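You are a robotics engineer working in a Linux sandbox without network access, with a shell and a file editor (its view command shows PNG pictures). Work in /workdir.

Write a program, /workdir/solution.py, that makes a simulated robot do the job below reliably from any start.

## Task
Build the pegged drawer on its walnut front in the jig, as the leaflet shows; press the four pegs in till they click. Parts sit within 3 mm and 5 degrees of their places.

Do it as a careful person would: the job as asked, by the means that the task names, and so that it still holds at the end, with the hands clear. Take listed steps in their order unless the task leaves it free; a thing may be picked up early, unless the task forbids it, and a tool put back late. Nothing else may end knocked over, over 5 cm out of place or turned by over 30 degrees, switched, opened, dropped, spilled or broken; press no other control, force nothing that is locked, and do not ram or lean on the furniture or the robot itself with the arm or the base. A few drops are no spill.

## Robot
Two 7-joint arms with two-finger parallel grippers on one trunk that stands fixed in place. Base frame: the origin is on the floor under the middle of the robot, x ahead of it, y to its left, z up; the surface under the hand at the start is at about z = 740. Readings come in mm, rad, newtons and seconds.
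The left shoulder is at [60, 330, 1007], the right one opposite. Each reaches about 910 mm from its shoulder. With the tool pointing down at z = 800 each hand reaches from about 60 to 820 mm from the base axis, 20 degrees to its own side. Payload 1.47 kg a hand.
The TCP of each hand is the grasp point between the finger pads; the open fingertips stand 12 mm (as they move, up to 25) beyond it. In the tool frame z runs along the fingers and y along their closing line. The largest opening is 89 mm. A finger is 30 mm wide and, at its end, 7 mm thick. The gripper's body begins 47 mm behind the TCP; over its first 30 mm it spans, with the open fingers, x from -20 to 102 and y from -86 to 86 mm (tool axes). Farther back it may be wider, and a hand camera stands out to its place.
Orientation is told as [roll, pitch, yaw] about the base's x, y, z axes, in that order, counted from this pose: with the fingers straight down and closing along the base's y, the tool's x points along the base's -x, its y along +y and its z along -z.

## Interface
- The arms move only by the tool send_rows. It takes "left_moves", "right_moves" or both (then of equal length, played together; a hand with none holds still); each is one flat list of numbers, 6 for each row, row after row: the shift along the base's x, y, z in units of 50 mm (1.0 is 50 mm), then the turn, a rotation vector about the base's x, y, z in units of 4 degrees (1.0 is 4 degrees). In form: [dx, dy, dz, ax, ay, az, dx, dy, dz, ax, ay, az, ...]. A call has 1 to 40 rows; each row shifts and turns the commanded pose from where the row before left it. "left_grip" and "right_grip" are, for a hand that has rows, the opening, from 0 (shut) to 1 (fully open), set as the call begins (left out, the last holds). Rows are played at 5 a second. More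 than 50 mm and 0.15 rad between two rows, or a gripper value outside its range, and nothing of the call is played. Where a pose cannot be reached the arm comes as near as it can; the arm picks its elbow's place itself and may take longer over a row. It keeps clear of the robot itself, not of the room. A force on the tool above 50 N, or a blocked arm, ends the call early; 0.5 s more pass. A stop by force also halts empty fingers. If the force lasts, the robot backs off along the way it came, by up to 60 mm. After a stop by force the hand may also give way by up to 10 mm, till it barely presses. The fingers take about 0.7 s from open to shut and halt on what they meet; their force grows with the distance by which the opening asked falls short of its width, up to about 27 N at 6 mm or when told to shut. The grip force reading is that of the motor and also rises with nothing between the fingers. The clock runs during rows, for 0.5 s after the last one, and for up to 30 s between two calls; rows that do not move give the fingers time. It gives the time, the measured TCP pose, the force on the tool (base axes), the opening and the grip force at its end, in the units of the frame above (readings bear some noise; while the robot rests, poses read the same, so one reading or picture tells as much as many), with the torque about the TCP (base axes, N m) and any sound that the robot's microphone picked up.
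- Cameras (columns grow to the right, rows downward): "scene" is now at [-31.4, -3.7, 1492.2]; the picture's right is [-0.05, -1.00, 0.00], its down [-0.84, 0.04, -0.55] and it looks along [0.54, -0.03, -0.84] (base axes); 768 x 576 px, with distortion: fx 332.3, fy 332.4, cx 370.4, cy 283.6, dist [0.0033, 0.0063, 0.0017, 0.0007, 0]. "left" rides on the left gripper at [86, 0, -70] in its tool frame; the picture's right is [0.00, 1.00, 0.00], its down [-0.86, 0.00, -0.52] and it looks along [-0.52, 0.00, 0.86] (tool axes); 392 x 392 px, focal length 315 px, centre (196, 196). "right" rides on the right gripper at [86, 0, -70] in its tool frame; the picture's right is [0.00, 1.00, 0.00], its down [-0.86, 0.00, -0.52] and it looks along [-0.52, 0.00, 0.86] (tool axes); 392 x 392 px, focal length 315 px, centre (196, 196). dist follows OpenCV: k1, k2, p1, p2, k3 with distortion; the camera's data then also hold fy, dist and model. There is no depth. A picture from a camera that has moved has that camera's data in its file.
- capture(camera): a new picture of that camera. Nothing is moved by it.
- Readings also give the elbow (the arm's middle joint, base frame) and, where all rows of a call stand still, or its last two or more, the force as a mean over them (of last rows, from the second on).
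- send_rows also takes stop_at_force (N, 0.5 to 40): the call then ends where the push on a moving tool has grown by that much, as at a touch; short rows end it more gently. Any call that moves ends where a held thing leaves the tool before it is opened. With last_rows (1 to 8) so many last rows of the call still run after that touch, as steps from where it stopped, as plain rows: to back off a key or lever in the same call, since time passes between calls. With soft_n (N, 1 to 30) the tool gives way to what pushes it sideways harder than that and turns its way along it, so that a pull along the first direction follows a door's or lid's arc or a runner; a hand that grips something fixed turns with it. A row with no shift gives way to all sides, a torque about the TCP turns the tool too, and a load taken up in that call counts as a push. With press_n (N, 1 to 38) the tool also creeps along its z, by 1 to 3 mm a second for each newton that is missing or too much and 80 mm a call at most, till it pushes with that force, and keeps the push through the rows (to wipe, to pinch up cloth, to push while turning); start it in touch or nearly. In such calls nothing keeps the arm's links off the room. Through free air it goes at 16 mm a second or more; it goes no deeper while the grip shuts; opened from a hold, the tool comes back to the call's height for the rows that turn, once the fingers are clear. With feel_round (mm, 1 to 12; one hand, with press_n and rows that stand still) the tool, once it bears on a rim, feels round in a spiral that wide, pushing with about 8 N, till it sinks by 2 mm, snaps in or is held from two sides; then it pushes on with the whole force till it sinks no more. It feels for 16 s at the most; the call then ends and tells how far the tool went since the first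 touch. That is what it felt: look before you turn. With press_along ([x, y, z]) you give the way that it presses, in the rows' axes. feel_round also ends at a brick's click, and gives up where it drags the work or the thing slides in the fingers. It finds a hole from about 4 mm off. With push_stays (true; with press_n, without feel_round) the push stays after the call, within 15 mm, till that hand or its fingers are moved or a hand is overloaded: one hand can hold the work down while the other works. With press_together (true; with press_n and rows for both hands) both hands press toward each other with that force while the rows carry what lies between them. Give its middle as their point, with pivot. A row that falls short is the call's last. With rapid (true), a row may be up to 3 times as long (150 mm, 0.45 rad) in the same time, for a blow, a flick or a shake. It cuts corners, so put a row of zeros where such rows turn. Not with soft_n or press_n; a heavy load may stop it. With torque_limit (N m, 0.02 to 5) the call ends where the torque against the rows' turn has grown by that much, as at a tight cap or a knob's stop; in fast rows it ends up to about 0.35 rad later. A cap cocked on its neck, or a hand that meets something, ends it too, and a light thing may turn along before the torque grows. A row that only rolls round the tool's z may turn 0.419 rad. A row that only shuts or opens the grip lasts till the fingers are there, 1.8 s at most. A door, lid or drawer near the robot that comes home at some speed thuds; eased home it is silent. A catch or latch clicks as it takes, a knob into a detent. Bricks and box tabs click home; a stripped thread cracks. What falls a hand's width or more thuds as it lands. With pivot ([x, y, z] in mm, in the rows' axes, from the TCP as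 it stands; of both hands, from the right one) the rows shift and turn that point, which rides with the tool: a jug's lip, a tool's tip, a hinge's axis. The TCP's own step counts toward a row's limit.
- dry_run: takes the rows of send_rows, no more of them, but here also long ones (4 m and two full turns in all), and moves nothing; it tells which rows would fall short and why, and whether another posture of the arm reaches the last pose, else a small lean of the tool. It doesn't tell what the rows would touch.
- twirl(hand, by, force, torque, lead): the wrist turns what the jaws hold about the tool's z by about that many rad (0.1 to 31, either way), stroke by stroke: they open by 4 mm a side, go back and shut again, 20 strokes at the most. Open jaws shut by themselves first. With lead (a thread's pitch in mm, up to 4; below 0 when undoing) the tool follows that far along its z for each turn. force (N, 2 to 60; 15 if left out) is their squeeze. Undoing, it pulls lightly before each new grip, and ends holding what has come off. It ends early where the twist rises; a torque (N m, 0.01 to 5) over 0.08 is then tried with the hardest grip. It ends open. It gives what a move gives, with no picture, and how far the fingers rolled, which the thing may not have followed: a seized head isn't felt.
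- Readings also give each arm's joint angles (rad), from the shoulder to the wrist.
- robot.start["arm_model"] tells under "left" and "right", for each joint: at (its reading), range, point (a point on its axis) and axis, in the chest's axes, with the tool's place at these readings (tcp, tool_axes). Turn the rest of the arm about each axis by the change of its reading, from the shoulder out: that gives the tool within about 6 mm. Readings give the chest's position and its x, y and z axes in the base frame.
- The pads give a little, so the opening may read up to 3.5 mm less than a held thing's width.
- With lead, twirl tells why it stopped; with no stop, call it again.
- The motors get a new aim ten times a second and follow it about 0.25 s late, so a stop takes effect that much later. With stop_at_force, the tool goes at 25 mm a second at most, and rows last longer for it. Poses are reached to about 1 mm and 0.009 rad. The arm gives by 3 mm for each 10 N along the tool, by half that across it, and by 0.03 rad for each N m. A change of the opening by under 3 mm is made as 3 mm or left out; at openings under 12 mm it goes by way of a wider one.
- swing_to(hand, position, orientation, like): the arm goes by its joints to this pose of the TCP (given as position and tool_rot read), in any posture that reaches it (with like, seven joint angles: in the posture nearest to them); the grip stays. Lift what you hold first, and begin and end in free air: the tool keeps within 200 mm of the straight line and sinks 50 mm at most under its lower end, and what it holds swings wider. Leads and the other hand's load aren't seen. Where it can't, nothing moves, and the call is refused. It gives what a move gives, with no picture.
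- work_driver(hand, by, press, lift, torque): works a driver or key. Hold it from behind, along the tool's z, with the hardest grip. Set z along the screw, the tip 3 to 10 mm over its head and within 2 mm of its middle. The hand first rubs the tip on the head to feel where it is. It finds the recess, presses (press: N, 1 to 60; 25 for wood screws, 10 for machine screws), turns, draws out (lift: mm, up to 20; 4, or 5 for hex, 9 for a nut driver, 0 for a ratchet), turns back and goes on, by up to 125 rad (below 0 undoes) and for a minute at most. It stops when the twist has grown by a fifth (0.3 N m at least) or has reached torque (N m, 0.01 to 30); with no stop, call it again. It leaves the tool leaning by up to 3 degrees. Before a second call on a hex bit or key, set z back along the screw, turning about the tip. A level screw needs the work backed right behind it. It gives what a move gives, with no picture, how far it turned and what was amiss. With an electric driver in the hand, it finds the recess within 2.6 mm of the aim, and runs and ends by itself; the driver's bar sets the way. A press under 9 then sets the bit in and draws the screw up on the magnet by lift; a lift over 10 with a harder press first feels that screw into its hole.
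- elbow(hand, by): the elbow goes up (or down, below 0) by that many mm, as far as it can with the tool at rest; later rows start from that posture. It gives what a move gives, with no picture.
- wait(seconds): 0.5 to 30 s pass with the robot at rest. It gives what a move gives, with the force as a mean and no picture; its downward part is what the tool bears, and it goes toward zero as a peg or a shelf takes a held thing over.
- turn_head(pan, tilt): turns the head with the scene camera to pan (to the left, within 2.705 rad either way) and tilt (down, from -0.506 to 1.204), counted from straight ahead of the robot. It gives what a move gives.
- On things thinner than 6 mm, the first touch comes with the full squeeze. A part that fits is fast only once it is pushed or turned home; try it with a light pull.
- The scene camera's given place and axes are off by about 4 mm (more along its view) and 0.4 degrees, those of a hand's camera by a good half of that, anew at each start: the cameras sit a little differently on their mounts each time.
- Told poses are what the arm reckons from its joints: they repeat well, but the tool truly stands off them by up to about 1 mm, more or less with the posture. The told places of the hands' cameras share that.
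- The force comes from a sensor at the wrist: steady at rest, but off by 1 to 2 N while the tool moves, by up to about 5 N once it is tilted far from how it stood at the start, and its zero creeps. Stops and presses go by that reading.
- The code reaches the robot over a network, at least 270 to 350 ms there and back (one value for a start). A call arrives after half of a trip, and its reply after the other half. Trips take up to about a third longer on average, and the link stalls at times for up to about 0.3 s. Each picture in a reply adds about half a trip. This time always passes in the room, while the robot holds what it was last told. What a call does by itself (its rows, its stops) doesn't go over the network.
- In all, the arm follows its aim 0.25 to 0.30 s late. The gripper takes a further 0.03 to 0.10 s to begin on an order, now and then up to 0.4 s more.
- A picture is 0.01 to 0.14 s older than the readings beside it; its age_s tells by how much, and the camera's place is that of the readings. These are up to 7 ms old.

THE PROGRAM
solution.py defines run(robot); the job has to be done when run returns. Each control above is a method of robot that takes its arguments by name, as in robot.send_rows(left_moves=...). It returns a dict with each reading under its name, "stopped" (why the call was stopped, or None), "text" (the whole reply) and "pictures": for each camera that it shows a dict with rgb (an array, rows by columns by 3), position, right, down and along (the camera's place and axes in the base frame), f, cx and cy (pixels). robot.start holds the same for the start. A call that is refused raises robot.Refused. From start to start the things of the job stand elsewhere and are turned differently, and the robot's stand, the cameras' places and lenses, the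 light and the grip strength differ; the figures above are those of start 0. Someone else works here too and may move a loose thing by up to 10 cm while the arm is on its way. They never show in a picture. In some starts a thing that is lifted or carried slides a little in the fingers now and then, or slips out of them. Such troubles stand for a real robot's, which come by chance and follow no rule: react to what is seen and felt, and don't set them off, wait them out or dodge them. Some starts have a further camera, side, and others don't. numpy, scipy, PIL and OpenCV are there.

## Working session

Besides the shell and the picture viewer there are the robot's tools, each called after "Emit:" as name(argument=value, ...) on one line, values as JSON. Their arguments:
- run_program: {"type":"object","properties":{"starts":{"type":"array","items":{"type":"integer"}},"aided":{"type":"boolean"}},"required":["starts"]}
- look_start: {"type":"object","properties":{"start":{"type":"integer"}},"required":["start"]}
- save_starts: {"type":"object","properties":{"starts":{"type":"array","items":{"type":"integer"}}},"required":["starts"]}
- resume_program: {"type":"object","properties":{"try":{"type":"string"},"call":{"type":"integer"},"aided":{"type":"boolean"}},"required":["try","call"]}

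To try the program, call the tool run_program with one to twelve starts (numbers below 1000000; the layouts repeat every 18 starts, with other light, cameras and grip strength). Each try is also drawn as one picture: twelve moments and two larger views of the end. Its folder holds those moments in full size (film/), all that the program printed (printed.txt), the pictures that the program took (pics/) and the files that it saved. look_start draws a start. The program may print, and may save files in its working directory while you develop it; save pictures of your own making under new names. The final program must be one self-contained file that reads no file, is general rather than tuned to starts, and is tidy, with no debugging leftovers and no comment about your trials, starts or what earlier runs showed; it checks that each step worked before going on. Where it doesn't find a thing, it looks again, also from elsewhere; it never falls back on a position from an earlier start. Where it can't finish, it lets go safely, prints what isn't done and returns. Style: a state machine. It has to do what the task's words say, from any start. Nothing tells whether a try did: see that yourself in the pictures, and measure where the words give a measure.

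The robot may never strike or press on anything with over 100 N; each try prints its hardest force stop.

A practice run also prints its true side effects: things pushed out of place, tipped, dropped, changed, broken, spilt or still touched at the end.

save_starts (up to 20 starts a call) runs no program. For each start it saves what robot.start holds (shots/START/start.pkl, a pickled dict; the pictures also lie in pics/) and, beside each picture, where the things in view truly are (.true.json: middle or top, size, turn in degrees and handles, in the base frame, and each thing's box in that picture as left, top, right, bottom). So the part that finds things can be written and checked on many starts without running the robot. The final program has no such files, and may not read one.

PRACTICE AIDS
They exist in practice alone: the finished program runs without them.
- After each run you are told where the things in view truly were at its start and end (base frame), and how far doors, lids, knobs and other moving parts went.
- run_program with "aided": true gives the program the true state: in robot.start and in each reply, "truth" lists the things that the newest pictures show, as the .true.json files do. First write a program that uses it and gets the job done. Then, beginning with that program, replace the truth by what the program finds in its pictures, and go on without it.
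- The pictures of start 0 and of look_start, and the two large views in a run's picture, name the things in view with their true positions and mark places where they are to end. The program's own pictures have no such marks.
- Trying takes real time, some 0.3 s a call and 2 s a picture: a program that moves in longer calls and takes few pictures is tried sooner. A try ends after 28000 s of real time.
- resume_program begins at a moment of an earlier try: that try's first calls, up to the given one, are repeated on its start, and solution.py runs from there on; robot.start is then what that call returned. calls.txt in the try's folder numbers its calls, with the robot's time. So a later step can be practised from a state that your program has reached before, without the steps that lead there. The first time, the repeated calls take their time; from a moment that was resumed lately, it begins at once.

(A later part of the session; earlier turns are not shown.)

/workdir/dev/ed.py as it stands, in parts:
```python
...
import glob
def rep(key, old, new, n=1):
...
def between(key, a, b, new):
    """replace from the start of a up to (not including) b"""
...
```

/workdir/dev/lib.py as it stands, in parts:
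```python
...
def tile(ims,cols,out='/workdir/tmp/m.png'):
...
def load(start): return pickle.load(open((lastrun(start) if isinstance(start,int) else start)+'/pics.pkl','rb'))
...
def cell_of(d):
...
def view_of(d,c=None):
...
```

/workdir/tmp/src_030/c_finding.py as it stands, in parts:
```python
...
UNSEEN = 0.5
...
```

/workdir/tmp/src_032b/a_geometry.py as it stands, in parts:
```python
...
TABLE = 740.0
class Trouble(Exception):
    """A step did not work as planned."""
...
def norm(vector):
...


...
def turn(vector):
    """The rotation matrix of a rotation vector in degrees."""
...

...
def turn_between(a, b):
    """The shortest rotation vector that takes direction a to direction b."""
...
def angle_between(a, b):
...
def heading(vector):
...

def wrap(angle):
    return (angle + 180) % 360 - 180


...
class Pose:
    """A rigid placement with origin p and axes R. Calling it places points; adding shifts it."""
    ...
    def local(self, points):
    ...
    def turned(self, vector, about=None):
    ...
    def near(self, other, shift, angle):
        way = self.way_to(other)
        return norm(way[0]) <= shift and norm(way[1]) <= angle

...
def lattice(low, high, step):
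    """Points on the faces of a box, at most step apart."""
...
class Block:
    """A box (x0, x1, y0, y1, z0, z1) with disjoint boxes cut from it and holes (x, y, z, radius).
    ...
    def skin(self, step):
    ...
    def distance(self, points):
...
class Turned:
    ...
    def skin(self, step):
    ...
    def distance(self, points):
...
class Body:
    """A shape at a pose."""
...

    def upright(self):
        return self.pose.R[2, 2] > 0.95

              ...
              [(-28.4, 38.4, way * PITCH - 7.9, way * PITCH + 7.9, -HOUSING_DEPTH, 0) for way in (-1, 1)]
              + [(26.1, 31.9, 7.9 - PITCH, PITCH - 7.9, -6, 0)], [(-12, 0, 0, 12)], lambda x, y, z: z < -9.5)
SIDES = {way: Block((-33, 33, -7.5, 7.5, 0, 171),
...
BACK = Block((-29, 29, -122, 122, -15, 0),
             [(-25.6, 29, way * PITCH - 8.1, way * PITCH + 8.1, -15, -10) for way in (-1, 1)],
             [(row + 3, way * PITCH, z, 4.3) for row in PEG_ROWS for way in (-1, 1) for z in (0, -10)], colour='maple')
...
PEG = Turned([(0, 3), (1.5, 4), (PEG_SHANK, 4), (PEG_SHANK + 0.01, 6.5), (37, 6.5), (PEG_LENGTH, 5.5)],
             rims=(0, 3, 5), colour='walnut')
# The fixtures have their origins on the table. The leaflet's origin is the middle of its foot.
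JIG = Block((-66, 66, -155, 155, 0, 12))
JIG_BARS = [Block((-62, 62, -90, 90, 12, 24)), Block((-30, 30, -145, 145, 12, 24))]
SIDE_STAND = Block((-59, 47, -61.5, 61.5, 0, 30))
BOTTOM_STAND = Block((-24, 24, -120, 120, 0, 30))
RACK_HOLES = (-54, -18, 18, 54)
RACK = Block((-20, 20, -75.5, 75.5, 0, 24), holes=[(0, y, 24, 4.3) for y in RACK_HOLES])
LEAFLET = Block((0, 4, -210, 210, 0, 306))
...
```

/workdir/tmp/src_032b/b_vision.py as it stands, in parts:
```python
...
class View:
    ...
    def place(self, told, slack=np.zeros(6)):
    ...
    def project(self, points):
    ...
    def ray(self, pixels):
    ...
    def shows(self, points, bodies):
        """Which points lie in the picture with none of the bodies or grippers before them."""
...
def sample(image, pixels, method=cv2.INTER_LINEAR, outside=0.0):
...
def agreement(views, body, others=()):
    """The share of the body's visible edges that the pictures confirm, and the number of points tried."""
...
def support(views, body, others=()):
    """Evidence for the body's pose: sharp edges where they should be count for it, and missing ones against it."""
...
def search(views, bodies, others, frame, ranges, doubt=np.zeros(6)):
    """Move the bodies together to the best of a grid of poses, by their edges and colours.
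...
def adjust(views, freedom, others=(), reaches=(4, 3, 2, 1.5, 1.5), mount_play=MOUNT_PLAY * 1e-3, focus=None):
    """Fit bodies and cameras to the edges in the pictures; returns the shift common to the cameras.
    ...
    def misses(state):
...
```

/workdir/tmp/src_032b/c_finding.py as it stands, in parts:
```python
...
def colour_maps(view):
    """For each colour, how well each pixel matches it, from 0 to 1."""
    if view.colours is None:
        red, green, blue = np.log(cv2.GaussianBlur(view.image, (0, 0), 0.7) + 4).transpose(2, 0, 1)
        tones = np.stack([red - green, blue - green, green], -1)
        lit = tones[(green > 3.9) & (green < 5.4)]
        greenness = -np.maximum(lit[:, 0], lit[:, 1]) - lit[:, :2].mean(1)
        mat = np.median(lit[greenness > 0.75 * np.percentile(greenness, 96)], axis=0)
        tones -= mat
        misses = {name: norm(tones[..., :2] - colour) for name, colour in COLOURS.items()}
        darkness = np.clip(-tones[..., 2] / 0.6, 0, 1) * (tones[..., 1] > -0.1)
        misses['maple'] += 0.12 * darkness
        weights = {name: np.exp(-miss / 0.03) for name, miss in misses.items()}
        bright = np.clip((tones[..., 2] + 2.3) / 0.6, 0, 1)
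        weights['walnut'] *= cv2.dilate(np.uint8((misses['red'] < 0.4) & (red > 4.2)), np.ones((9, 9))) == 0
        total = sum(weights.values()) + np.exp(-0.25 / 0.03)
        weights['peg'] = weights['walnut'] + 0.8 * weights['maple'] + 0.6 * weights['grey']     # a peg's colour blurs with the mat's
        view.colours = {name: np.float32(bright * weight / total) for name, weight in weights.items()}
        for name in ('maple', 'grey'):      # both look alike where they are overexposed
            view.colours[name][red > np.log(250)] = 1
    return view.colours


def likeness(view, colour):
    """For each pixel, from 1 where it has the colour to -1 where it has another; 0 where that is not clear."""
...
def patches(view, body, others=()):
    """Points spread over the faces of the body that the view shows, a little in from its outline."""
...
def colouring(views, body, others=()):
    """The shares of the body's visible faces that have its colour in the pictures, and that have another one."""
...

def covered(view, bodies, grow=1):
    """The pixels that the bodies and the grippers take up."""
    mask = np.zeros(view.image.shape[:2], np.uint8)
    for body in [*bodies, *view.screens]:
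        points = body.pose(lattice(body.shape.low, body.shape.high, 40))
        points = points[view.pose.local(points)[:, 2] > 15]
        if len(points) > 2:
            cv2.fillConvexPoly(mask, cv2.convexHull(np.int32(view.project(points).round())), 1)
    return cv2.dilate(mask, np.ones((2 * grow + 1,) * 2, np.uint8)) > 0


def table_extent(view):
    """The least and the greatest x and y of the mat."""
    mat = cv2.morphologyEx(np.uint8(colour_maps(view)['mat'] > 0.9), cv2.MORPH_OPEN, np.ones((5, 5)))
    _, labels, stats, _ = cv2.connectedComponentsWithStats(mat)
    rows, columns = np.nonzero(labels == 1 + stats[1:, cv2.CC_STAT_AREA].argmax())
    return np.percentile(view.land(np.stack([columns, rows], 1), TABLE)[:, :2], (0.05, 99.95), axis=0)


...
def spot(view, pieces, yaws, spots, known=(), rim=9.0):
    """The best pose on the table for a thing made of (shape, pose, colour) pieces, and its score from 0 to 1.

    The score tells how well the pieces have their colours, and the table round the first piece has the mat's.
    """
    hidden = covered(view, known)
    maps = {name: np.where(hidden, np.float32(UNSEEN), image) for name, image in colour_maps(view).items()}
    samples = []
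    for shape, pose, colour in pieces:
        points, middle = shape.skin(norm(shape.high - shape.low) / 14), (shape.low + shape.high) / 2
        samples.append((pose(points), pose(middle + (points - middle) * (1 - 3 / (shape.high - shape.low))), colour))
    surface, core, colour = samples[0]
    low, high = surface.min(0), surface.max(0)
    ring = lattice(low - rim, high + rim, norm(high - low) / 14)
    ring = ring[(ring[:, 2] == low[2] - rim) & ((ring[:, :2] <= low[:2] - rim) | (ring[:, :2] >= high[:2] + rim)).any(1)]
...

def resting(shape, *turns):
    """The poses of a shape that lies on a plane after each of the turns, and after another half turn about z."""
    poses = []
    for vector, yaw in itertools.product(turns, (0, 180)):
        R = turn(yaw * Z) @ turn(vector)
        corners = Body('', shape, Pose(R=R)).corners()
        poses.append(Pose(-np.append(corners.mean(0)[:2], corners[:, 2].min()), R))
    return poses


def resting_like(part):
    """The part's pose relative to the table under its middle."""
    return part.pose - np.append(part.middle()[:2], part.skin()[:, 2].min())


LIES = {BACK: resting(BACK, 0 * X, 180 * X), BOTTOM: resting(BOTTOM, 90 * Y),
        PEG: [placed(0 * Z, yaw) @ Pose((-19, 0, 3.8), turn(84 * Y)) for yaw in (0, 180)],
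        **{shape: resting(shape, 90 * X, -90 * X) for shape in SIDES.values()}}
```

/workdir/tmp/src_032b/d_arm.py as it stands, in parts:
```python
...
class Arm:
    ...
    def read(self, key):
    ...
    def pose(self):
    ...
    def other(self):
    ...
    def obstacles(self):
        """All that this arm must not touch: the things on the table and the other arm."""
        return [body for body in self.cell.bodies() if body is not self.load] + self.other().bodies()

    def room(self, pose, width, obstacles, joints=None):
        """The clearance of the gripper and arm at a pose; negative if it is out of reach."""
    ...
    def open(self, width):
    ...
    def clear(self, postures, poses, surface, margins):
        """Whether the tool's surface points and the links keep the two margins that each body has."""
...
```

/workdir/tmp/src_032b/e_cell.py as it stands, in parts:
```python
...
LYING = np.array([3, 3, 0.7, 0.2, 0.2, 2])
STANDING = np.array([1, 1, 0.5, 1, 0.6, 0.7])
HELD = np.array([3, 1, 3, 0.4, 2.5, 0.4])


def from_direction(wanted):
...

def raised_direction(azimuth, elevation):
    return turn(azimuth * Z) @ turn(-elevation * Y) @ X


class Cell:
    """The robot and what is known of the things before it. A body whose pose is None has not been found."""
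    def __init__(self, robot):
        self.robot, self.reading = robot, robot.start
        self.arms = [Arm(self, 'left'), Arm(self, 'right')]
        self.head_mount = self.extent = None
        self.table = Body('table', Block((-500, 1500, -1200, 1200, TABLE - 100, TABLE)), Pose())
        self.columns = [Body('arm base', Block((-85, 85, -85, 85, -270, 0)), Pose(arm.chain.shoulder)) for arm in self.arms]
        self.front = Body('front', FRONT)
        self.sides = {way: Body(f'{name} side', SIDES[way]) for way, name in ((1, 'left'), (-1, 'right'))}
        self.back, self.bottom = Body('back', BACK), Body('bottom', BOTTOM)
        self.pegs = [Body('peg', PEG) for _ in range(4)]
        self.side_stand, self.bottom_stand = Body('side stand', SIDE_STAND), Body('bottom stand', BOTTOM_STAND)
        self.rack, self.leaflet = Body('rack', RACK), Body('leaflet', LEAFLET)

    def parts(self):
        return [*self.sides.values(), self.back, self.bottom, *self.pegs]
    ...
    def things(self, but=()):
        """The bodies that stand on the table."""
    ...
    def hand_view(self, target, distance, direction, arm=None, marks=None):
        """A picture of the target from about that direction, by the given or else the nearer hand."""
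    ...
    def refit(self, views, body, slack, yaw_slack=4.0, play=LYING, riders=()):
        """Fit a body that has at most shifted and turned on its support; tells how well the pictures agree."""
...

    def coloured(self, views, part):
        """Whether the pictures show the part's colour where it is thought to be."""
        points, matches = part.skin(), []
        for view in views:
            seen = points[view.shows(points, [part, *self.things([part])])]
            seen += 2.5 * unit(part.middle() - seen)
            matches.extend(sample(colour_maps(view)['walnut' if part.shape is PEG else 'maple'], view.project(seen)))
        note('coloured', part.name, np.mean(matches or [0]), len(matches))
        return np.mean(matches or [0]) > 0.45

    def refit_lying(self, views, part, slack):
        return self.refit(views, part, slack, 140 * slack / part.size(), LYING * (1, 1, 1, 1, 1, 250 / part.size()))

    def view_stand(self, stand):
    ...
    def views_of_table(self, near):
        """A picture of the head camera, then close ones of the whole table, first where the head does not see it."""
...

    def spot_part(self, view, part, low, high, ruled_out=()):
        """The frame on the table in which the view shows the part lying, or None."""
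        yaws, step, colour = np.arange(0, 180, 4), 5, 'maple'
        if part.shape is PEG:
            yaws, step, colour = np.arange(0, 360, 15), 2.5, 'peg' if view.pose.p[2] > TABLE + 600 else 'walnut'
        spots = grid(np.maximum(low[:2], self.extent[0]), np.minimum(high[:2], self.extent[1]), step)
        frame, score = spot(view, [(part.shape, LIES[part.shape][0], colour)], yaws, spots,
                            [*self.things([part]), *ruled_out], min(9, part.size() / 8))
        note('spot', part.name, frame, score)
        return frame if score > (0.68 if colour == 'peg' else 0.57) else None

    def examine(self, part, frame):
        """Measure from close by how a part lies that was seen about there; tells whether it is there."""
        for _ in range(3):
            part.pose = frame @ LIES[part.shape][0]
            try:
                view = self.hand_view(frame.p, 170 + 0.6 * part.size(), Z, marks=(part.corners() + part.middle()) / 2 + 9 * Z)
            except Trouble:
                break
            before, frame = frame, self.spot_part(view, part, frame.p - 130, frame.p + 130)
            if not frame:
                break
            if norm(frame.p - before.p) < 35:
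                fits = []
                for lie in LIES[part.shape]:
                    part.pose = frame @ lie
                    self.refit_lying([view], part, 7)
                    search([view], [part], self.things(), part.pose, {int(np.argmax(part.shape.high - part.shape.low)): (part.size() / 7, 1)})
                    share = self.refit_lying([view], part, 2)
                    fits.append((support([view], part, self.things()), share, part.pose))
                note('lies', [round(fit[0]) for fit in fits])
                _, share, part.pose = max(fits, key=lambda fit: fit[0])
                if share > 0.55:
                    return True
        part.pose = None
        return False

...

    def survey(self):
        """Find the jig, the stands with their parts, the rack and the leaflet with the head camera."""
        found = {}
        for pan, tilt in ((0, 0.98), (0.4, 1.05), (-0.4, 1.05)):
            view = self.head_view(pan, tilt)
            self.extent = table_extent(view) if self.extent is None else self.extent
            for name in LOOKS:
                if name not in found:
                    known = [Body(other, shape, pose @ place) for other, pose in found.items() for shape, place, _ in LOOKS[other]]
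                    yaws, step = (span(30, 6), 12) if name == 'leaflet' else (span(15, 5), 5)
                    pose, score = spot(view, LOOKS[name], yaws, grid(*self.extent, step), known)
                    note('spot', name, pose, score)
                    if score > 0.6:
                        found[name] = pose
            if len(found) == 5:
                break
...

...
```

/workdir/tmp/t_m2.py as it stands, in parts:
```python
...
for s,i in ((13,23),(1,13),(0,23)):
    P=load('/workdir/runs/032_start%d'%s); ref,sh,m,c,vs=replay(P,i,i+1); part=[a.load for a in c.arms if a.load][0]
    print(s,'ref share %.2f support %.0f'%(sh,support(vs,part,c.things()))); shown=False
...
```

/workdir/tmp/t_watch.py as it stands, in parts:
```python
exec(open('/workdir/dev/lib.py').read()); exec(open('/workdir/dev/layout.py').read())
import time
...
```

View /workdir/tmp/m.png

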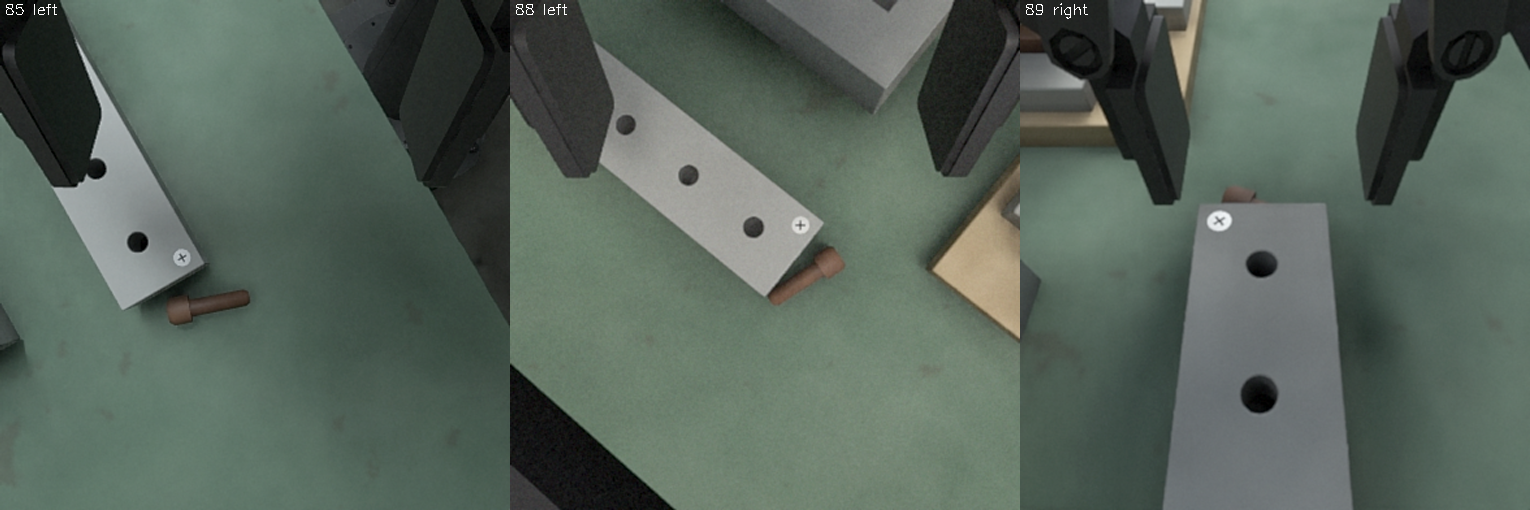

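```bash
cd /workdir; cat > tmp/e1.py <<'E'
import sys; sys.path.insert(0,'/workdir/dev')
from ed import *
# colours on all shapes
rep('a',"[(-12, 0, 0, 12)], lambda x, y, z: z < -9.5)","[(-12, 0, 0, 12)], lambda x, y, z: z < -9.5, 'walnut')")
rep('a',"JIG = Block((-66, 66, -155, 155, 0, 12))","JIG = Block((-66, 66, -155, 155, 0, 12), colour='maple')")
rep('a',"JIG_BARS = [Block((-62, 62, -90, 90, 12, 24)), Block((-30, 30, -145, 145, 12, 24))]","JIG_BARS = [Block((-62, 62, -90, 90, 12, 24), colour='grey'), Block((-30, 30, -145, 145, 12, 24), colour='grey')]")
rep('a',"SIDE_STAND = Block((-59, 47, -61.5, 61.5, 0, 30))","SIDE_STAND = Block((-59, 47, -61.5, 61.5, 0, 30), colour='grey')")
rep('a',"BOTTOM_STAND = Block((-24, 24, -120, 120, 0, 30))","BOTTOM_STAND = Block((-24, 24, -120, 120, 0, 30), colour='grey')")
rep('a',"holes=[(0, y, 24, 4.3) for y in RACK_HOLES])","holes=[(0, y, 24, 4.3) for y in RACK_HOLES], colour='grey')")
between('c',"def covered(","def table_extent(",'''def silhouette(view, body):
    """The pixels that the box round a body takes up."""
    mask = np.zeros(view.image.shape[:2], np.uint8)
    points = body.pose(lattice(body.shape.low, body.shape.high, 40))
    points = points[view.pose.local(points)[:, 2] > 15]
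    if len(points) > 2:
        cv2.fillConvexPoly(mask, cv2.convexHull(np.int32(view.project(points).round())), 1)
    return mask > 0


def grown(mask, pixels):
    return cv2.dilate(np.uint8(mask), np.ones((2 * pixels + 1,) * 2)) > 0


''')
rep('c',"    hidden = covered(view, known)\n","    hidden = grown(np.any([silhouette(view, body) for body in [*known, *view.screens]], axis=0), 1)\n")
rep('c',"weights['walnut'] *= cv2.dilate(np.uint8((misses['red'] < 0.4) & (red > 4.2)), np.ones((9, 9))) == 0","weights['walnut'] *= ~grown((misses['red'] < 0.4) & (red > 4.2), 4)")
rep('c',"def resting(shape, *turns):",'''def crossing(shape, eye, rays):
    """How far from the eye the rays enter and leave the box round a shape."""
    rays = np.where(abs(rays) < 1e-9, 1e-9, rays)
    ends = (shape.low - eye) / rays, (shape.high - eye) / rays
    return np.minimum(*ends).max(-1), np.maximum(*ends).min(-1)


class Strays:
    """The pixels of a view that have a colour which none of the known bodies accounts for."""

    def __init__(self, view, colour, known):
        self.view, self.tint = view, likeness(view, colour)
        rays, bodies, maps = view.ray(np.indices(view.size).T), [*known, *view.screens], colour_maps(view)
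        self.depth, owners = np.full(self.tint.shape, 5000, np.float32), np.full(self.tint.shape, -1)
        for k, body in enumerate(bodies):
            area = silhouette(view, body)
            enter, leave = crossing(body.shape, body.pose.local(view.pose.p), rays[area] @ body.pose.R)
            first = (enter < leave) & (enter < self.depth[area])
            area[area] = first
            self.depth[area], owners[area] = enter[first], k
        stray = (maps[colour] > 0.5) & (owners >= 0)
        for k, body in enumerate(bodies):
            if body.shape.colour in (colour, None):
                stray &= ~grown(owners == k, 4)
            else:
                stray &= (owners != k) | (maps[body.shape.colour] < 0.5)
        self.mask = stray
        self.rays, self.ends = rays[stray], view.pose.p + rays[stray] * self.depth[stray, None]
        self.labels = cv2.connectedComponents(np.uint8(grown(stray, 1)))[1][stray]
        self.areas = np.bincount(self.labels, self.depth[stray] ** 2 / view.focal.prod())

    def blobs(self, shape):
        """The places of the patches that are large enough to be a part of that shape, the largest first."""
        least = 0.1 * np.sort(shape.high - shape.low)[1:].prod()
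        return [self.ends[self.labels == k].mean(0) for k in np.argsort(-self.areas) if self.areas[k] > least]

    def toward(self, point, radius):
        """Some rays of the larger patches that pass within the radius of a point."""
        near = norm(np.cross(self.rays, point - self.view.pose.p)) < radius
        areas = self.areas[self.labels] * near
        rays = self.rays[areas > 0.15 * areas.max(initial=0)]
        return rays[::len(rays) // 100 + 1]


def cover(seen, shape, point, known):
    """The pose of a shape near a point that best covers the stray pixels of several views, and no others."""
    middle, size = (shape.low + shape.high) / 2, norm(shape.high - shape.low)
    core = (shape.skin(size / 10) - middle) * (1 - 2 / (shape.high - shape.low))
    bundles = [strays.toward(point, 0.7 * size + 15) for strays in seen]
    neighbours = [body for body in known if body.distance(point) < size + 20]

    def misfit(places, turns):
        points = places[:, None] + core @ turns.transpose(0, 2, 1)
        gaps = np.min([body.distance(points) for body in neighbours], axis=0)
        cost = 2 * np.mean(gaps < -1.5, axis=1) + 0.01 * gaps.min(1).clip(0)
        for strays, rays in zip(seen, bundles):
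            eye, pixels = strays.view.pose.p, strays.view.project(points)
            shown = norm(points - eye) < sample(strays.depth, pixels) + 3
            cost += 2 * np.mean(shown * -sample(strays.tint, pixels).clip(None, 0), axis=1)
            if len(rays):
                enter, leave = crossing(shape, (eye - places)[:, None] @ turns + middle, rays @ turns)
                cost += 1.5 * (1 - np.exp(10 * (leave - enter).clip(None, 0) / size).mean(1))
        return cost

    chance = np.random.default_rng(0)
    places, turns = point + chance.normal(0, size / 4, (3000, 3)), Rotation.random(3000, chance).as_matrix()
    for count, spread in zip(np.geomspace(60, 2, 30).astype(int), np.geomspace(0.3, 0.01, 30)):
        costs = misfit(places, turns).reshape(-1, 12)
        best = (12 * np.arange(len(costs)) + costs.argmin(1))[costs.min(1).argsort()[:count]]
        steps = chance.normal(0, spread, (len(best), 12, 6)) * chance.random((len(best), 12, 6)) * (np.arange(12) > 0)[:, None]
        places = (places[best, None] + steps[..., :3] * size / 2).reshape(-1, 3)
        turns = np.repeat(turns[best], 12, axis=0) @ turn(steps[..., 3:].reshape(-1, 3) * 120)
    return Pose(places[0], turns[0]) @ Pose(-middle)


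def resting(shape, *turns):''')
E
python3 tmp/e1.py
cat > tmp/t_blob.py <<'E'
exec(open('/workdir/dev/lib.py').read())
import time
ims=[]
for s in sys.argv[2:]:
    P=load('/workdir/runs/032_start'+s)
    heads=[i for i,d in enumerate(P) if d['cam']=='scene']
    i=heads[-1] if sys.argv[1]=='peg' else heads[2]
    d=P[i]; c=cell_of(d); v=view_of(d,c); t=time.time()
    known=c.things()+[Body('mat',Block((*c.extent.T.ravel(),0,TABLE),colour='mat'),Pose())]
    st=Strays(v,'walnut' if sys.argv[1]=='peg' else 'maple',known)
    B=st.blobs(PEG if sys.argv[1]=='peg' else BACK)
    print(s,i,'%.1fs'%(time.time()-t),[np.round(b[:2]).tolist() for b in B][:4],np.sort(st.areas)[::-1][:4].round())
    im=v.image[:,:,::-1].astype(np.uint8).copy(); im[st.mask]=(255,0,255); ims.append(im[130:430,130:630])
tile(ims,3)
E
python3 tmp/t_blob.py peg 0 2 4 7 8 11 14; python3 tmp/t_blob.py back 0 1 2 4 6 7 8 9 11 13 14
```

```text
0 77 0.4s [[386.0, 364.0]] [95.  0.]
2 77 0.3s [[545.0, 343.0]] [60.  9.  9.  5.]
4 77 0.3s [[390.0, 304.0]] [78.  0.]
7 77 0.3s [[254.0, 121.0]] [85.  0.]
8 77 0.3s [[462.0, 195.0]] [125.   0.]
11 77 0.3s [[339.0, 196.0]] [94.  0.]
14 78 0.3s [[486.0, 168.0]] [74.  0.]
0 31 0.3s [[312.0, -199.0]] [20984.   494.   151.    74.]
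1 31 0.3s [[566.0, -505.0], [350.0, -69.0], [357.0, -591.0], [351.0, 538.0]] [17834.  6135.  5239.  2203.]
2 31 0.3s [[514.0, -500.0], [349.0, 6.0]] [18862.  9079.   478.    84.]
4 31 0.3s [[329.0, 529.0], [306.0, -19.0], [758.0, -61.0], [329.0, -531.0]] [15544.  7568.  6057.  4443.]
6 31 0.3s [[304.0, -73.0], [325.0, 529.0], [338.0, -557.0], [200.0, -12.0]] [15836. 10530.  5807.  3499.]
7 31 0.3s [[360.0, -375.0], [200.0, 12.0]] [17614.  3368.   642.   218.]
8 31 0.3s [[321.0, -81.0], [249.0, -2.0]] [15850.  4597.  1135.   721.]
9 31 0.3s [[422.0, -432.0], [250.0, 136.0]] [17007.  1939.  1249.   810.]
11 31 0.3s [[334.0, -290.0], [328.0, 537.0], [352.0, -580.0]] [17594.  8429.  2890.   628.]
13 31 0.3s [[296.0, -69.0], [198.0, 62.0]] [16038.  2242.   650.   160.]
14 31 0.3s [[461.0, -591.0], [351.0, -14.0]] [23141.  9672.   514.    40.]
```

```bash
cd /workdir; python3 tmp/t_blob.py back 1 4 6 14 >/dev/null; python3 - <<'E'
import cv2
a=cv2.imread('/workdir/tmp/m.png'); cv2.imwrite('/workdir/tmp/m.png',a[:300])
E
```

```text
(no output)
```

View /workdir/tmp/m.png

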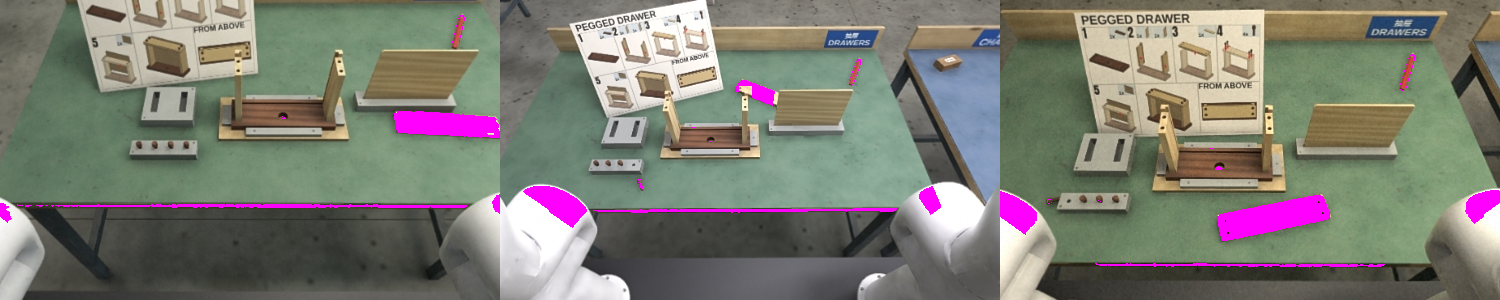

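```bash
cd /workdir; cat > tmp/t_sat.py <<'E'
exec(open('/workdir/dev/lib.py').read())
for s in (0,1,2,4,6,7,8,9,11,13,14):
    P=load('/workdir/runs/032_start%d'%s); B=[];n=0
    for d in P[12::2]:
        c=cell_of(d); v=view_of(d,c)
        for part in (*c.sides.values(),c.back,c.bottom):
            if part.pose:
                px=sample(v.image,v.project(patches(v,part,c.things()))); n+=len(px); B.extend(px[px[:,0]>246][:,2])
    print(s,n,len(B),np.percentile(B,(5,50,95,99)).round() if B else '')
E
python3 tmp/t_sat.py
```

```text
0 6895 3 [181. 182. 183. 184.]
1 7748 30 [162. 169. 178. 180.]
2 8559 34 [166. 206. 234. 235.]
4 8036 593 [175. 190. 236. 247.]
6 5584 0 
7 9627 73 [170. 182. 200. 207.]
8 9276 0 
9 5592 0 
11 5334 0 
13 12754 4 [170. 170. 178. 179.]
14 7413 40 [173. 180. 187. 187.]
```

```bash
cd /workdir; cat > tmp/e2.py <<'E'
import sys; sys.path.insert(0,'/workdir/dev')
from ed import *
rep('c',"""        weights['peg'] = weights['walnut'] + 0.8 * weights['maple'] + 0.6 * weights['grey']     # a peg's colour blurs with the mat's
""","""        weights['peg'] = weights['walnut'] + 0.8 * weights['maple'] + 0.6 * weights['grey']     # from afar a peg's colour blurs
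""")
rep('c',"""        for name in ('maple', 'grey'):      # both look alike where they are overexposed
            view.colours[name][red > np.log(250)] = 1
""","""        overexposed = red > np.log(250)
        view.colours['grey'][overexposed] = 1
        view.colours['maple'][overexposed] = np.where(blue[overexposed] < np.log(240), 1, UNSEEN)
""")
between('c',"def resting_like(part):","LIES = ",'''def rested(part):
    """The part's pose, turned the shortest way so that it lies or stands on the table."""
    R = part.pose.R
    axis = 2 if part.shape is PEG else abs(R[2]).argmax()
    wanted = np.sign(R[2, axis]) * Z
    if part.shape is PEG and abs(R[2, 2]) < 0.7:
        wanted = raised_direction(heading(R[:, 2]), PEG_SLOPE)
    pose = part.pose.turned(turn_between(R[:, axis], wanted), part.middle())
    return pose + (TABLE - pose(part.shape.skin(4))[:, 2].min()) * Z


def flips(part):
    """The poses in which the part takes up about the same room."""
    axes = part.pose.R.T[:1] if part.shape is PEG else part.pose.R.T
    return [part.pose] + [part.pose.turned(180 * axis, part.middle()) for axis in axes]


PEG_SLOPE = 6.0     # of a lying peg
''')
rep('c',"Pose((-19, 0, 3.8), turn(84 * Y))","Pose((-19, 0, 3.8), turn((90 - PEG_SLOPE) * Y))")
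rep('e','''def raised_direction(azimuth, elevation):
    return turn(azimuth * Z) @ turn(-elevation * Y) @ X


''','')
rep('a','''def wrap(angle):''','''def raised_direction(azimuth, elevation):
    return turn(azimuth * Z) @ turn(-elevation * Y) @ X


def wrap(angle):''')
rep('a','''    def upright(self):''','''    def long_axis(self):
        return int(np.argmax(self.shape.high - self.shape.low))

    def upright(self):''')
rep('e',"HELD = np.array([3, 1, 3, 0.4, 2.5, 0.4])\n","HELD = np.array([3, 1, 3, 0.4, 2.5, 0.4])\nLOOSE = np.array([3, 3, 3, 3, 3, 3])\n")
rep('e',"""        self.rack, self.leaflet = Body('rack', RACK), Body('leaflet', LEAFLET)
""","""        self.rack, self.leaflet = Body('rack', RACK), Body('leaflet', LEAFLET)
        self.haze = []      # room that the arms keep out of while a part in it is not yet measured
""")
rep('d',"if body is not self.load] + self.other().bodies()","if body is not self.load] + self.cell.haze + self.other().bodies()")
between('e',"    def coloured(self, views, part):","    def refit_lying(",'''    def credible(self, views, part, least=0.45):
        """Whether the pictures show the part's colour, and that share of its edges, where it is thought to be."""
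        others = self.things([part])
        (share, count), (own, other) = agreement(views, part, others), colouring(views, part, others)
        note('credible', part.name, share, count, own, other)
        return count >= 15 and share > least and own > 0.5 and other < (0.3 if part.shape is PEG else 0.12)

''')
rep('e',"""        return self.refit(views, part, slack, 140 * slack / part.size(), LYING * (1, 1, 1, 1, 1, 250 / part.size()))
""","""        play = LYING * (1, 1, 1, 1, 1, 250 / part.size())
        self.refit(views, part, slack, 140 * slack / part.size(), play)
        search(views, [part], self.things(), part.pose, {part.long_axis(): (part.size() / 7, 1)})
        return self.refit(views, part, 1, 140 / part.size(), play)
""")
between('e',"    def spot_part(self","    def survey(self):",'''    def strays(self, view, part):
        """What the view shows of the part's colour on the table that no known thing accounts for."""
        mat = Block((*(self.extent + [[12], [-12]]).T.ravel(), 0, TABLE), colour='mat')
        return Strays(view, part.shape.colour, [Body('mat', mat, Pose()), *self.things([part])])

    def fit_loose(self, views, part):
        """Fit a part that is roughly known, whichever way round it lies; tells whether the fit is to be trusted."""
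        others, reach, fits = self.things([part]), part.size() / 25 + 3, []
        on_table = part.pose.near(rested(part), 1.5 * reach, 12 + 400 / part.size())
        for part.pose in flips(part) if on_table else ():
            part.pose = rested(part)
            self.refit_lying(views, part, reach)
            if self.credible(views, part, 0.62):
                fits.append((1.1 * support(views, part, others), part.pose))
        return fits

    def examine(self, part, strays, point):
        """Look from several sides at what may be the part, till it is clear how it lies; tells whether it is."""
        seen, size = [strays], part.size()
        for azimuth, elevation in ((180, 90), (120, 50), (240, 50), (0, 60)):
            self.haze = [Body('haze', Block((-size / 2, size / 2) * 2 + (-size, size * 0.75)), Pose(point))]
            part.pose = None
            try:
                view = self.hand_view(point, 170 + 0.6 * size, raised_direction(azimuth, elevation))
            except Trouble:
                continue
            finally:
                self.haze = []
            seen.append(self.strays(view, part))
            if len(seen) == 2 and view.shows(point[None] + 5 * Z, self.things()) and not len(seen[1].toward(point, size + 40)):
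                break
            part.pose = cover(seen, part.shape, point, self.bodies())
            point = part.middle()
            if self.fit_loose([strays.view for strays in seen[1:]], part):
                return True
        part.pose = None
        return False

    def locate(self, part):
        """Find a part that lies loose, on the table or on other things."""
        near, part.pose, ruled_out = (part.pose or self.front.pose).p, None, []
        for view in self.views_of_table(near):
            strays = self.strays(view, part)
            for point in strays.blobs(part.shape)[:3]:
                if all(norm(point - other) > part.size() / 3 for other in ruled_out):
                    note('blob', part.name, point)
                    if self.examine(part, strays, point):
                        return
                    ruled_out.append(point)
        raise Trouble(f'cannot find the {part.name}')

''')
between('e',"    def fit_loose(self","    def examine(self",'''    def fit_loose(self, views, part):
        """Fit a part that is roughly known, whichever way round it lies; tells whether the fit is to be trusted."""
        others, size, fits = self.things([part]), part.size(), []
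        on_table = part.pose.near(rested(part), size / 12 + 5, 12 + 400 / size)
        for pose, free in itertools.product(flips(part), [False] * on_table + [True] * (len(views) > 1)):
            part.pose = pose
            if free:
                frame, slew = Pose(part.middle(), pose.R), np.where(np.arange(3) == part.long_axis(), 6, 400 / size)
                search(views, [part], others, frame, {axis: (4, 1) for axis in range(3)})
                adjust(views, {part: (frame, np.append((3, 3, 3), slew))}, others, (5, 4, 3, 2, 1.5, 1.5))
            else:
                part.pose = rested(part)
                self.refit_lying(views, part, size / 40 + 4)
            if self.credible(views, part, 0.55 if part.shape is PEG else 0.62):
                fits.append((support(views, part, others) * (0.9 if free else 1), part.pose))
        note('lies', part.name, [round(fit[0]) for fit in fits])
        if fits:
            part.pose = max(fits, key=lambda fit: fit[0])[1]
            note('fitted', self, views)
            note('lies', part.pose)
        return bool(fits)

''')
rep('e',"HELD = np.array([3, 1, 3, 0.4, 2.5, 0.4])\nLOOSE = np.array([3, 3, 3, 3, 3, 3])\n","HELD = np.array([3, 1, 3, 0.4, 2.5, 0.4])\n")
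E
python3 tmp/e2.py
cat > tmp/t_cov.py <<'E'
exec(open('/workdir/dev/lib.py').read())
import time
L=[]
def note(*a):
    if a[0]=='credible': L.append('%.2f/%.2f'%(a[2],a[5]))
    if a[0]=='lies' and len(a)==3: L.append(str(a[2]))
for s in sys.argv[2:]:
    P=load('/workdir/runs/032_start'+s); L.clear()
    heads=[i for i,d in enumerate(P) if d['cam']=='scene']
    i=heads[-1] if sys.argv[1]=='peg' else heads[2]
    c=cell_of(P[i]); part=c.pegs[3] if sys.argv[1]=='peg' else c.back; part.pose=None
    st=c.strays(view_of(P[i],c),part); pt=st.blobs(part.shape)[0]; nb=len(st.blobs(part.shape))
    c2=cell_of(P[i+2]); ref=(c2.pegs[3] if sys.argv[1]=='peg' else c2.back).pose
    v=view_of(P[i+1]); v.place(v.told); t=time.time()
    part.pose=cover([st,c.strays(v,part)],part.shape,pt,c.bodies()); t1=time.time()-t
    R=Body('',part.shape,ref); k=part.long_axis()
    e=lambda: '%s %.1f'%(np.round(part.middle()-R.middle(),1),angle_between(part.pose.R[:,k],ref.R[:,k]))
    a=e(); ok=c.fit_loose([v],part)
    print(s,nb,'cover',a,'%.1fs'%t1,'fit',ok,e(),'%.1fs'%(time.time()-t),' '.join(L),flush=True)
E
python3 tmp/t_cov.py peg 0 2 4 7 8 11 14; python3 tmp/t_cov.py back 0 1 2 4 6 7 8 9 11 14
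```

```text
Traceback (most recent call last):
  File "/workdir/tmp/t_cov.py", line 18, in <module>
    a=e(); ok=c.fit_loose([v],part)
              ~~~~~~~~~~~^^^^^^^^^^
  File "<string>", line 1416, in fit_loose
TypeError: can't multiply sequence by non-int of type 'numpy.bool'
Traceback (most recent call last):
  File "/workdir/tmp/t_cov.py", line 18, in <module>
    a=e(); ok=c.fit_loose([v],part)
              ~~~~~~~~~~~^^^^^^^^^^
  File "<string>", line 1416, in fit_loose
TypeError: can't multiply sequence by non-int of type 'numpy.bool'
```

```bash
cd /workdir; python3 - <<'E'
import sys; sys.path.insert(0,'/workdir/dev')
from ed import *
rep('a',"return norm(way[0]) <= shift and norm(way[1]) <= angle","return bool(norm(way[0]) <= shift and norm(way[1]) <= angle)")
E
python3 tmp/t_cov.py peg 0 2 4 7 8 11 14 & python3 tmp/t_cov.py back 0 1 2 4 6 7 8 9 11 14 > tmp/o2.txt; wait; cat tmp/o2.txt
```

```text
0 1 cover [-0.4 -2.9 -3.8] 148.6 0.7s fit False [-0.4 -2.9 -3.8] 148.6 0.7s []
2 1 cover [ 0.8 -0.1 -5.5] 152.4 0.7s fit False [ 0.8 -0.1 -5.5] 152.4 0.7s []
4 1 cover [5.2 1.  8.4] 121.5 0.6s fit False [5.2 1.  8.4] 121.5 0.6s []
7 1 cover [-2.7 -0.2 -1.9] 139.3 0.5s fit False [-2.7 -0.2 -1.9] 139.3 0.5s []
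8 1 cover [ 0.9 -0.3  3.3] 149.0 0.9s fit True [-0.5  0.4 -0.1] 0.0 1.1s 0.68/0.12 0.99/0.00 [7, 24]
11 1 cover [ 3.9 -6.8  9.6] 48.9 0.7s fit False [ 3.9 -6.8  9.6] 48.9 0.7s []
0 1 cover [ 1.2 -1.4  1.6] 179.6 1.5s fit True [ 0.3 -1.6  0.3] 0.2 3.5s 0.85/0.00 0.66/0.00 0.69/0.00 0.95/0.00 [132, 101, 114, 157]
1 2 cover [-1.7  0.2  3.8] 178.7 1.0s fit True [-0.4  0.4  0.5] 0.1 3.2s 0.74/0.10 1.00/0.11 0.89/0.11 0.72/0.09 [143, 206, 164, 136]
2 2 cover [1.4 1.9 3.2] 178.9 0.7s fit True [1.  2.1 0.4] 0.1 2.7s 0.77/0.00 1.00/0.00 0.89/0.00 0.76/0.00 [147, 201, 160, 140]
4 2 cover [-367.2   37.3 -120.4] 157.2 1.0s fit False [-367.2   37.3 -120.4] 157.2 1.0s []
6 3 cover [-0.1 -0.8  4.1] 179.6 1.5s fit True [-0.7 -1.5  0.2] 0.1 3.4s 0.88/0.00 0.69/0.00 0.71/0.00 1.00/0.00 [150, 117, 128, 186]
7 2 cover [-0.2  2.2  2.1] 0.9 1.2s fit True [-0.6  2.7  0.6] 0.1 3.1s 0.68/0.00 0.87/0.01 1.00/0.01 0.69/0.00 [136, 169, 215, 144]
8 2 cover [-2.4  1.5  6.3] 2.3 1.5s fit True [-1.5  0.7  0.4] 0.1 3.7s 0.69/0.00 0.88/0.00 1.00/0.00 0.69/0.00 [122, 151, 187, 125]
9 2 cover [ 1.4  1.2 -0.3] 1.0 0.8s fit True [-0.9 -1.6  0.5] 0.2 2.6s 0.66/0.00 0.87/0.00 1.00/0.00 0.67/0.00 [111, 143, 181, 119]
11 1 cover [2.6 0.9 3.4] 1.2 1.4s fit True [2.1 1.  0.6] 0.2 3.2s 0.75/0.00 0.87/0.00 0.98/0.00 0.73/0.00 [119, 134, 170, 114]
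14 2 cover [ 3.3 -1.5  4.9] 179.7 1.0s fit True [ 1.5 -1.4  0.4] 0.2 2.8s 0.87/0.00 0.72/0.00 0.76/0.00 1.00/0.00 [142, 120, 129, 180]Traceback (most recent call last):
  File "/workdir/tmp/t_cov.py", line 18, in <module>
    a=e(); ok=c.fit_loose([v],part)
  File "/workdir/tmp/t_cov.py", line 17, in <lambda>
    e=lambda: '%s %.1f'%(np.round(part.middle()-R.middle(),1),angle_between(part.pose.R[:,k],ref.R[:,k]))
                                                ~~~~~~~~^^
  File "<string>", line 241, in middle
TypeError: 'NoneType' object is not callable
```

```bash
cd /workdir; python3 - <<'E'
import sys; sys.path.insert(0,'/workdir/dev')
from ed import *
rep('c',"""            cost += 2 * np.mean(shown * -sample(strays.tint, pixels).clip(None, 0), axis=1)
""","""            if size * strays.view.focal[0] > 30 * norm(point - eye):
                cost += 2 * np.mean(shown * -sample(strays.tint, pixels).clip(None, 0), axis=1)
""")
rep('c',"+ 0.01 * gaps.min(1).clip(0)","+ 0.02 * gaps.min(1).clip(0) + 0.3 * places[:, 2] / size")
E
sed -i 's/^    R=Body/    if not ref: continue\n    R=Body/' tmp/t_cov.py
python3 tmp/t_cov.py peg 0 2 4 7 8 11 14; sed -i "s/st=Strays.*/st=c.strays(v,c.pegs[3] if sys.argv[1]=='peg' else c.back)/" tmp/t_blob.py;  python3 tmp/t_blob.py back 4 6 9
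```

```text
0 1 cover [-0.4 -1.3 -2.3] 0.2 0.6s fit True [-0.2 -0.9 -0.3] 0.1 0.8s 0.97/0.00 0.45/0.17 [24]
2 1 cover [ 0.8 -0.1 -1.6] 3.9 0.6s fit True [ 0.5 -0.2 -0.4] 0.1 0.9s 0.97/0.00 0.56/0.16 [22, 4]
4 1 cover [-1.  -0.6 -2.1] 1.3 0.6s fit True [-1.3 -0.1 -0.3] 0.2 0.9s 0.86/0.00 0.37/0.19 [12]
7 1 cover [ 0.   0.5 -2. ] 2.3 0.5s fit True [-0.   0.5 -0.5] 0.3 0.7s 0.98/0.00 0.71/0.12 [21, 6]
8 1 cover [-0.6  0.  -2.6] 1.1 0.9s fit True [-0.5  0.4 -0.4] 0.0 1.2s 1.00/0.00 0.66/0.14 [25, 6]
11 1 cover [-1.6 -5.2 -1.1] 159.9 0.6s fit True [-1.  -5.3 -0.3] 162.8 0.9s 0.85/0.00 0.48/0.05 [13]
4 31 0.3s [[318.0, -20.0], [758.0, -61.0]] [8139. 6057.  659.  222.]
6 31 0.3s [[304.0, -73.0], [212.0, -13.0], [305.0, 478.0]] [15836.  3876.  1709.  1127.]
9 31 0.3s [[422.0, -432.0], [262.0, 142.0]] [17007.  2110.  1359.   810.]
```

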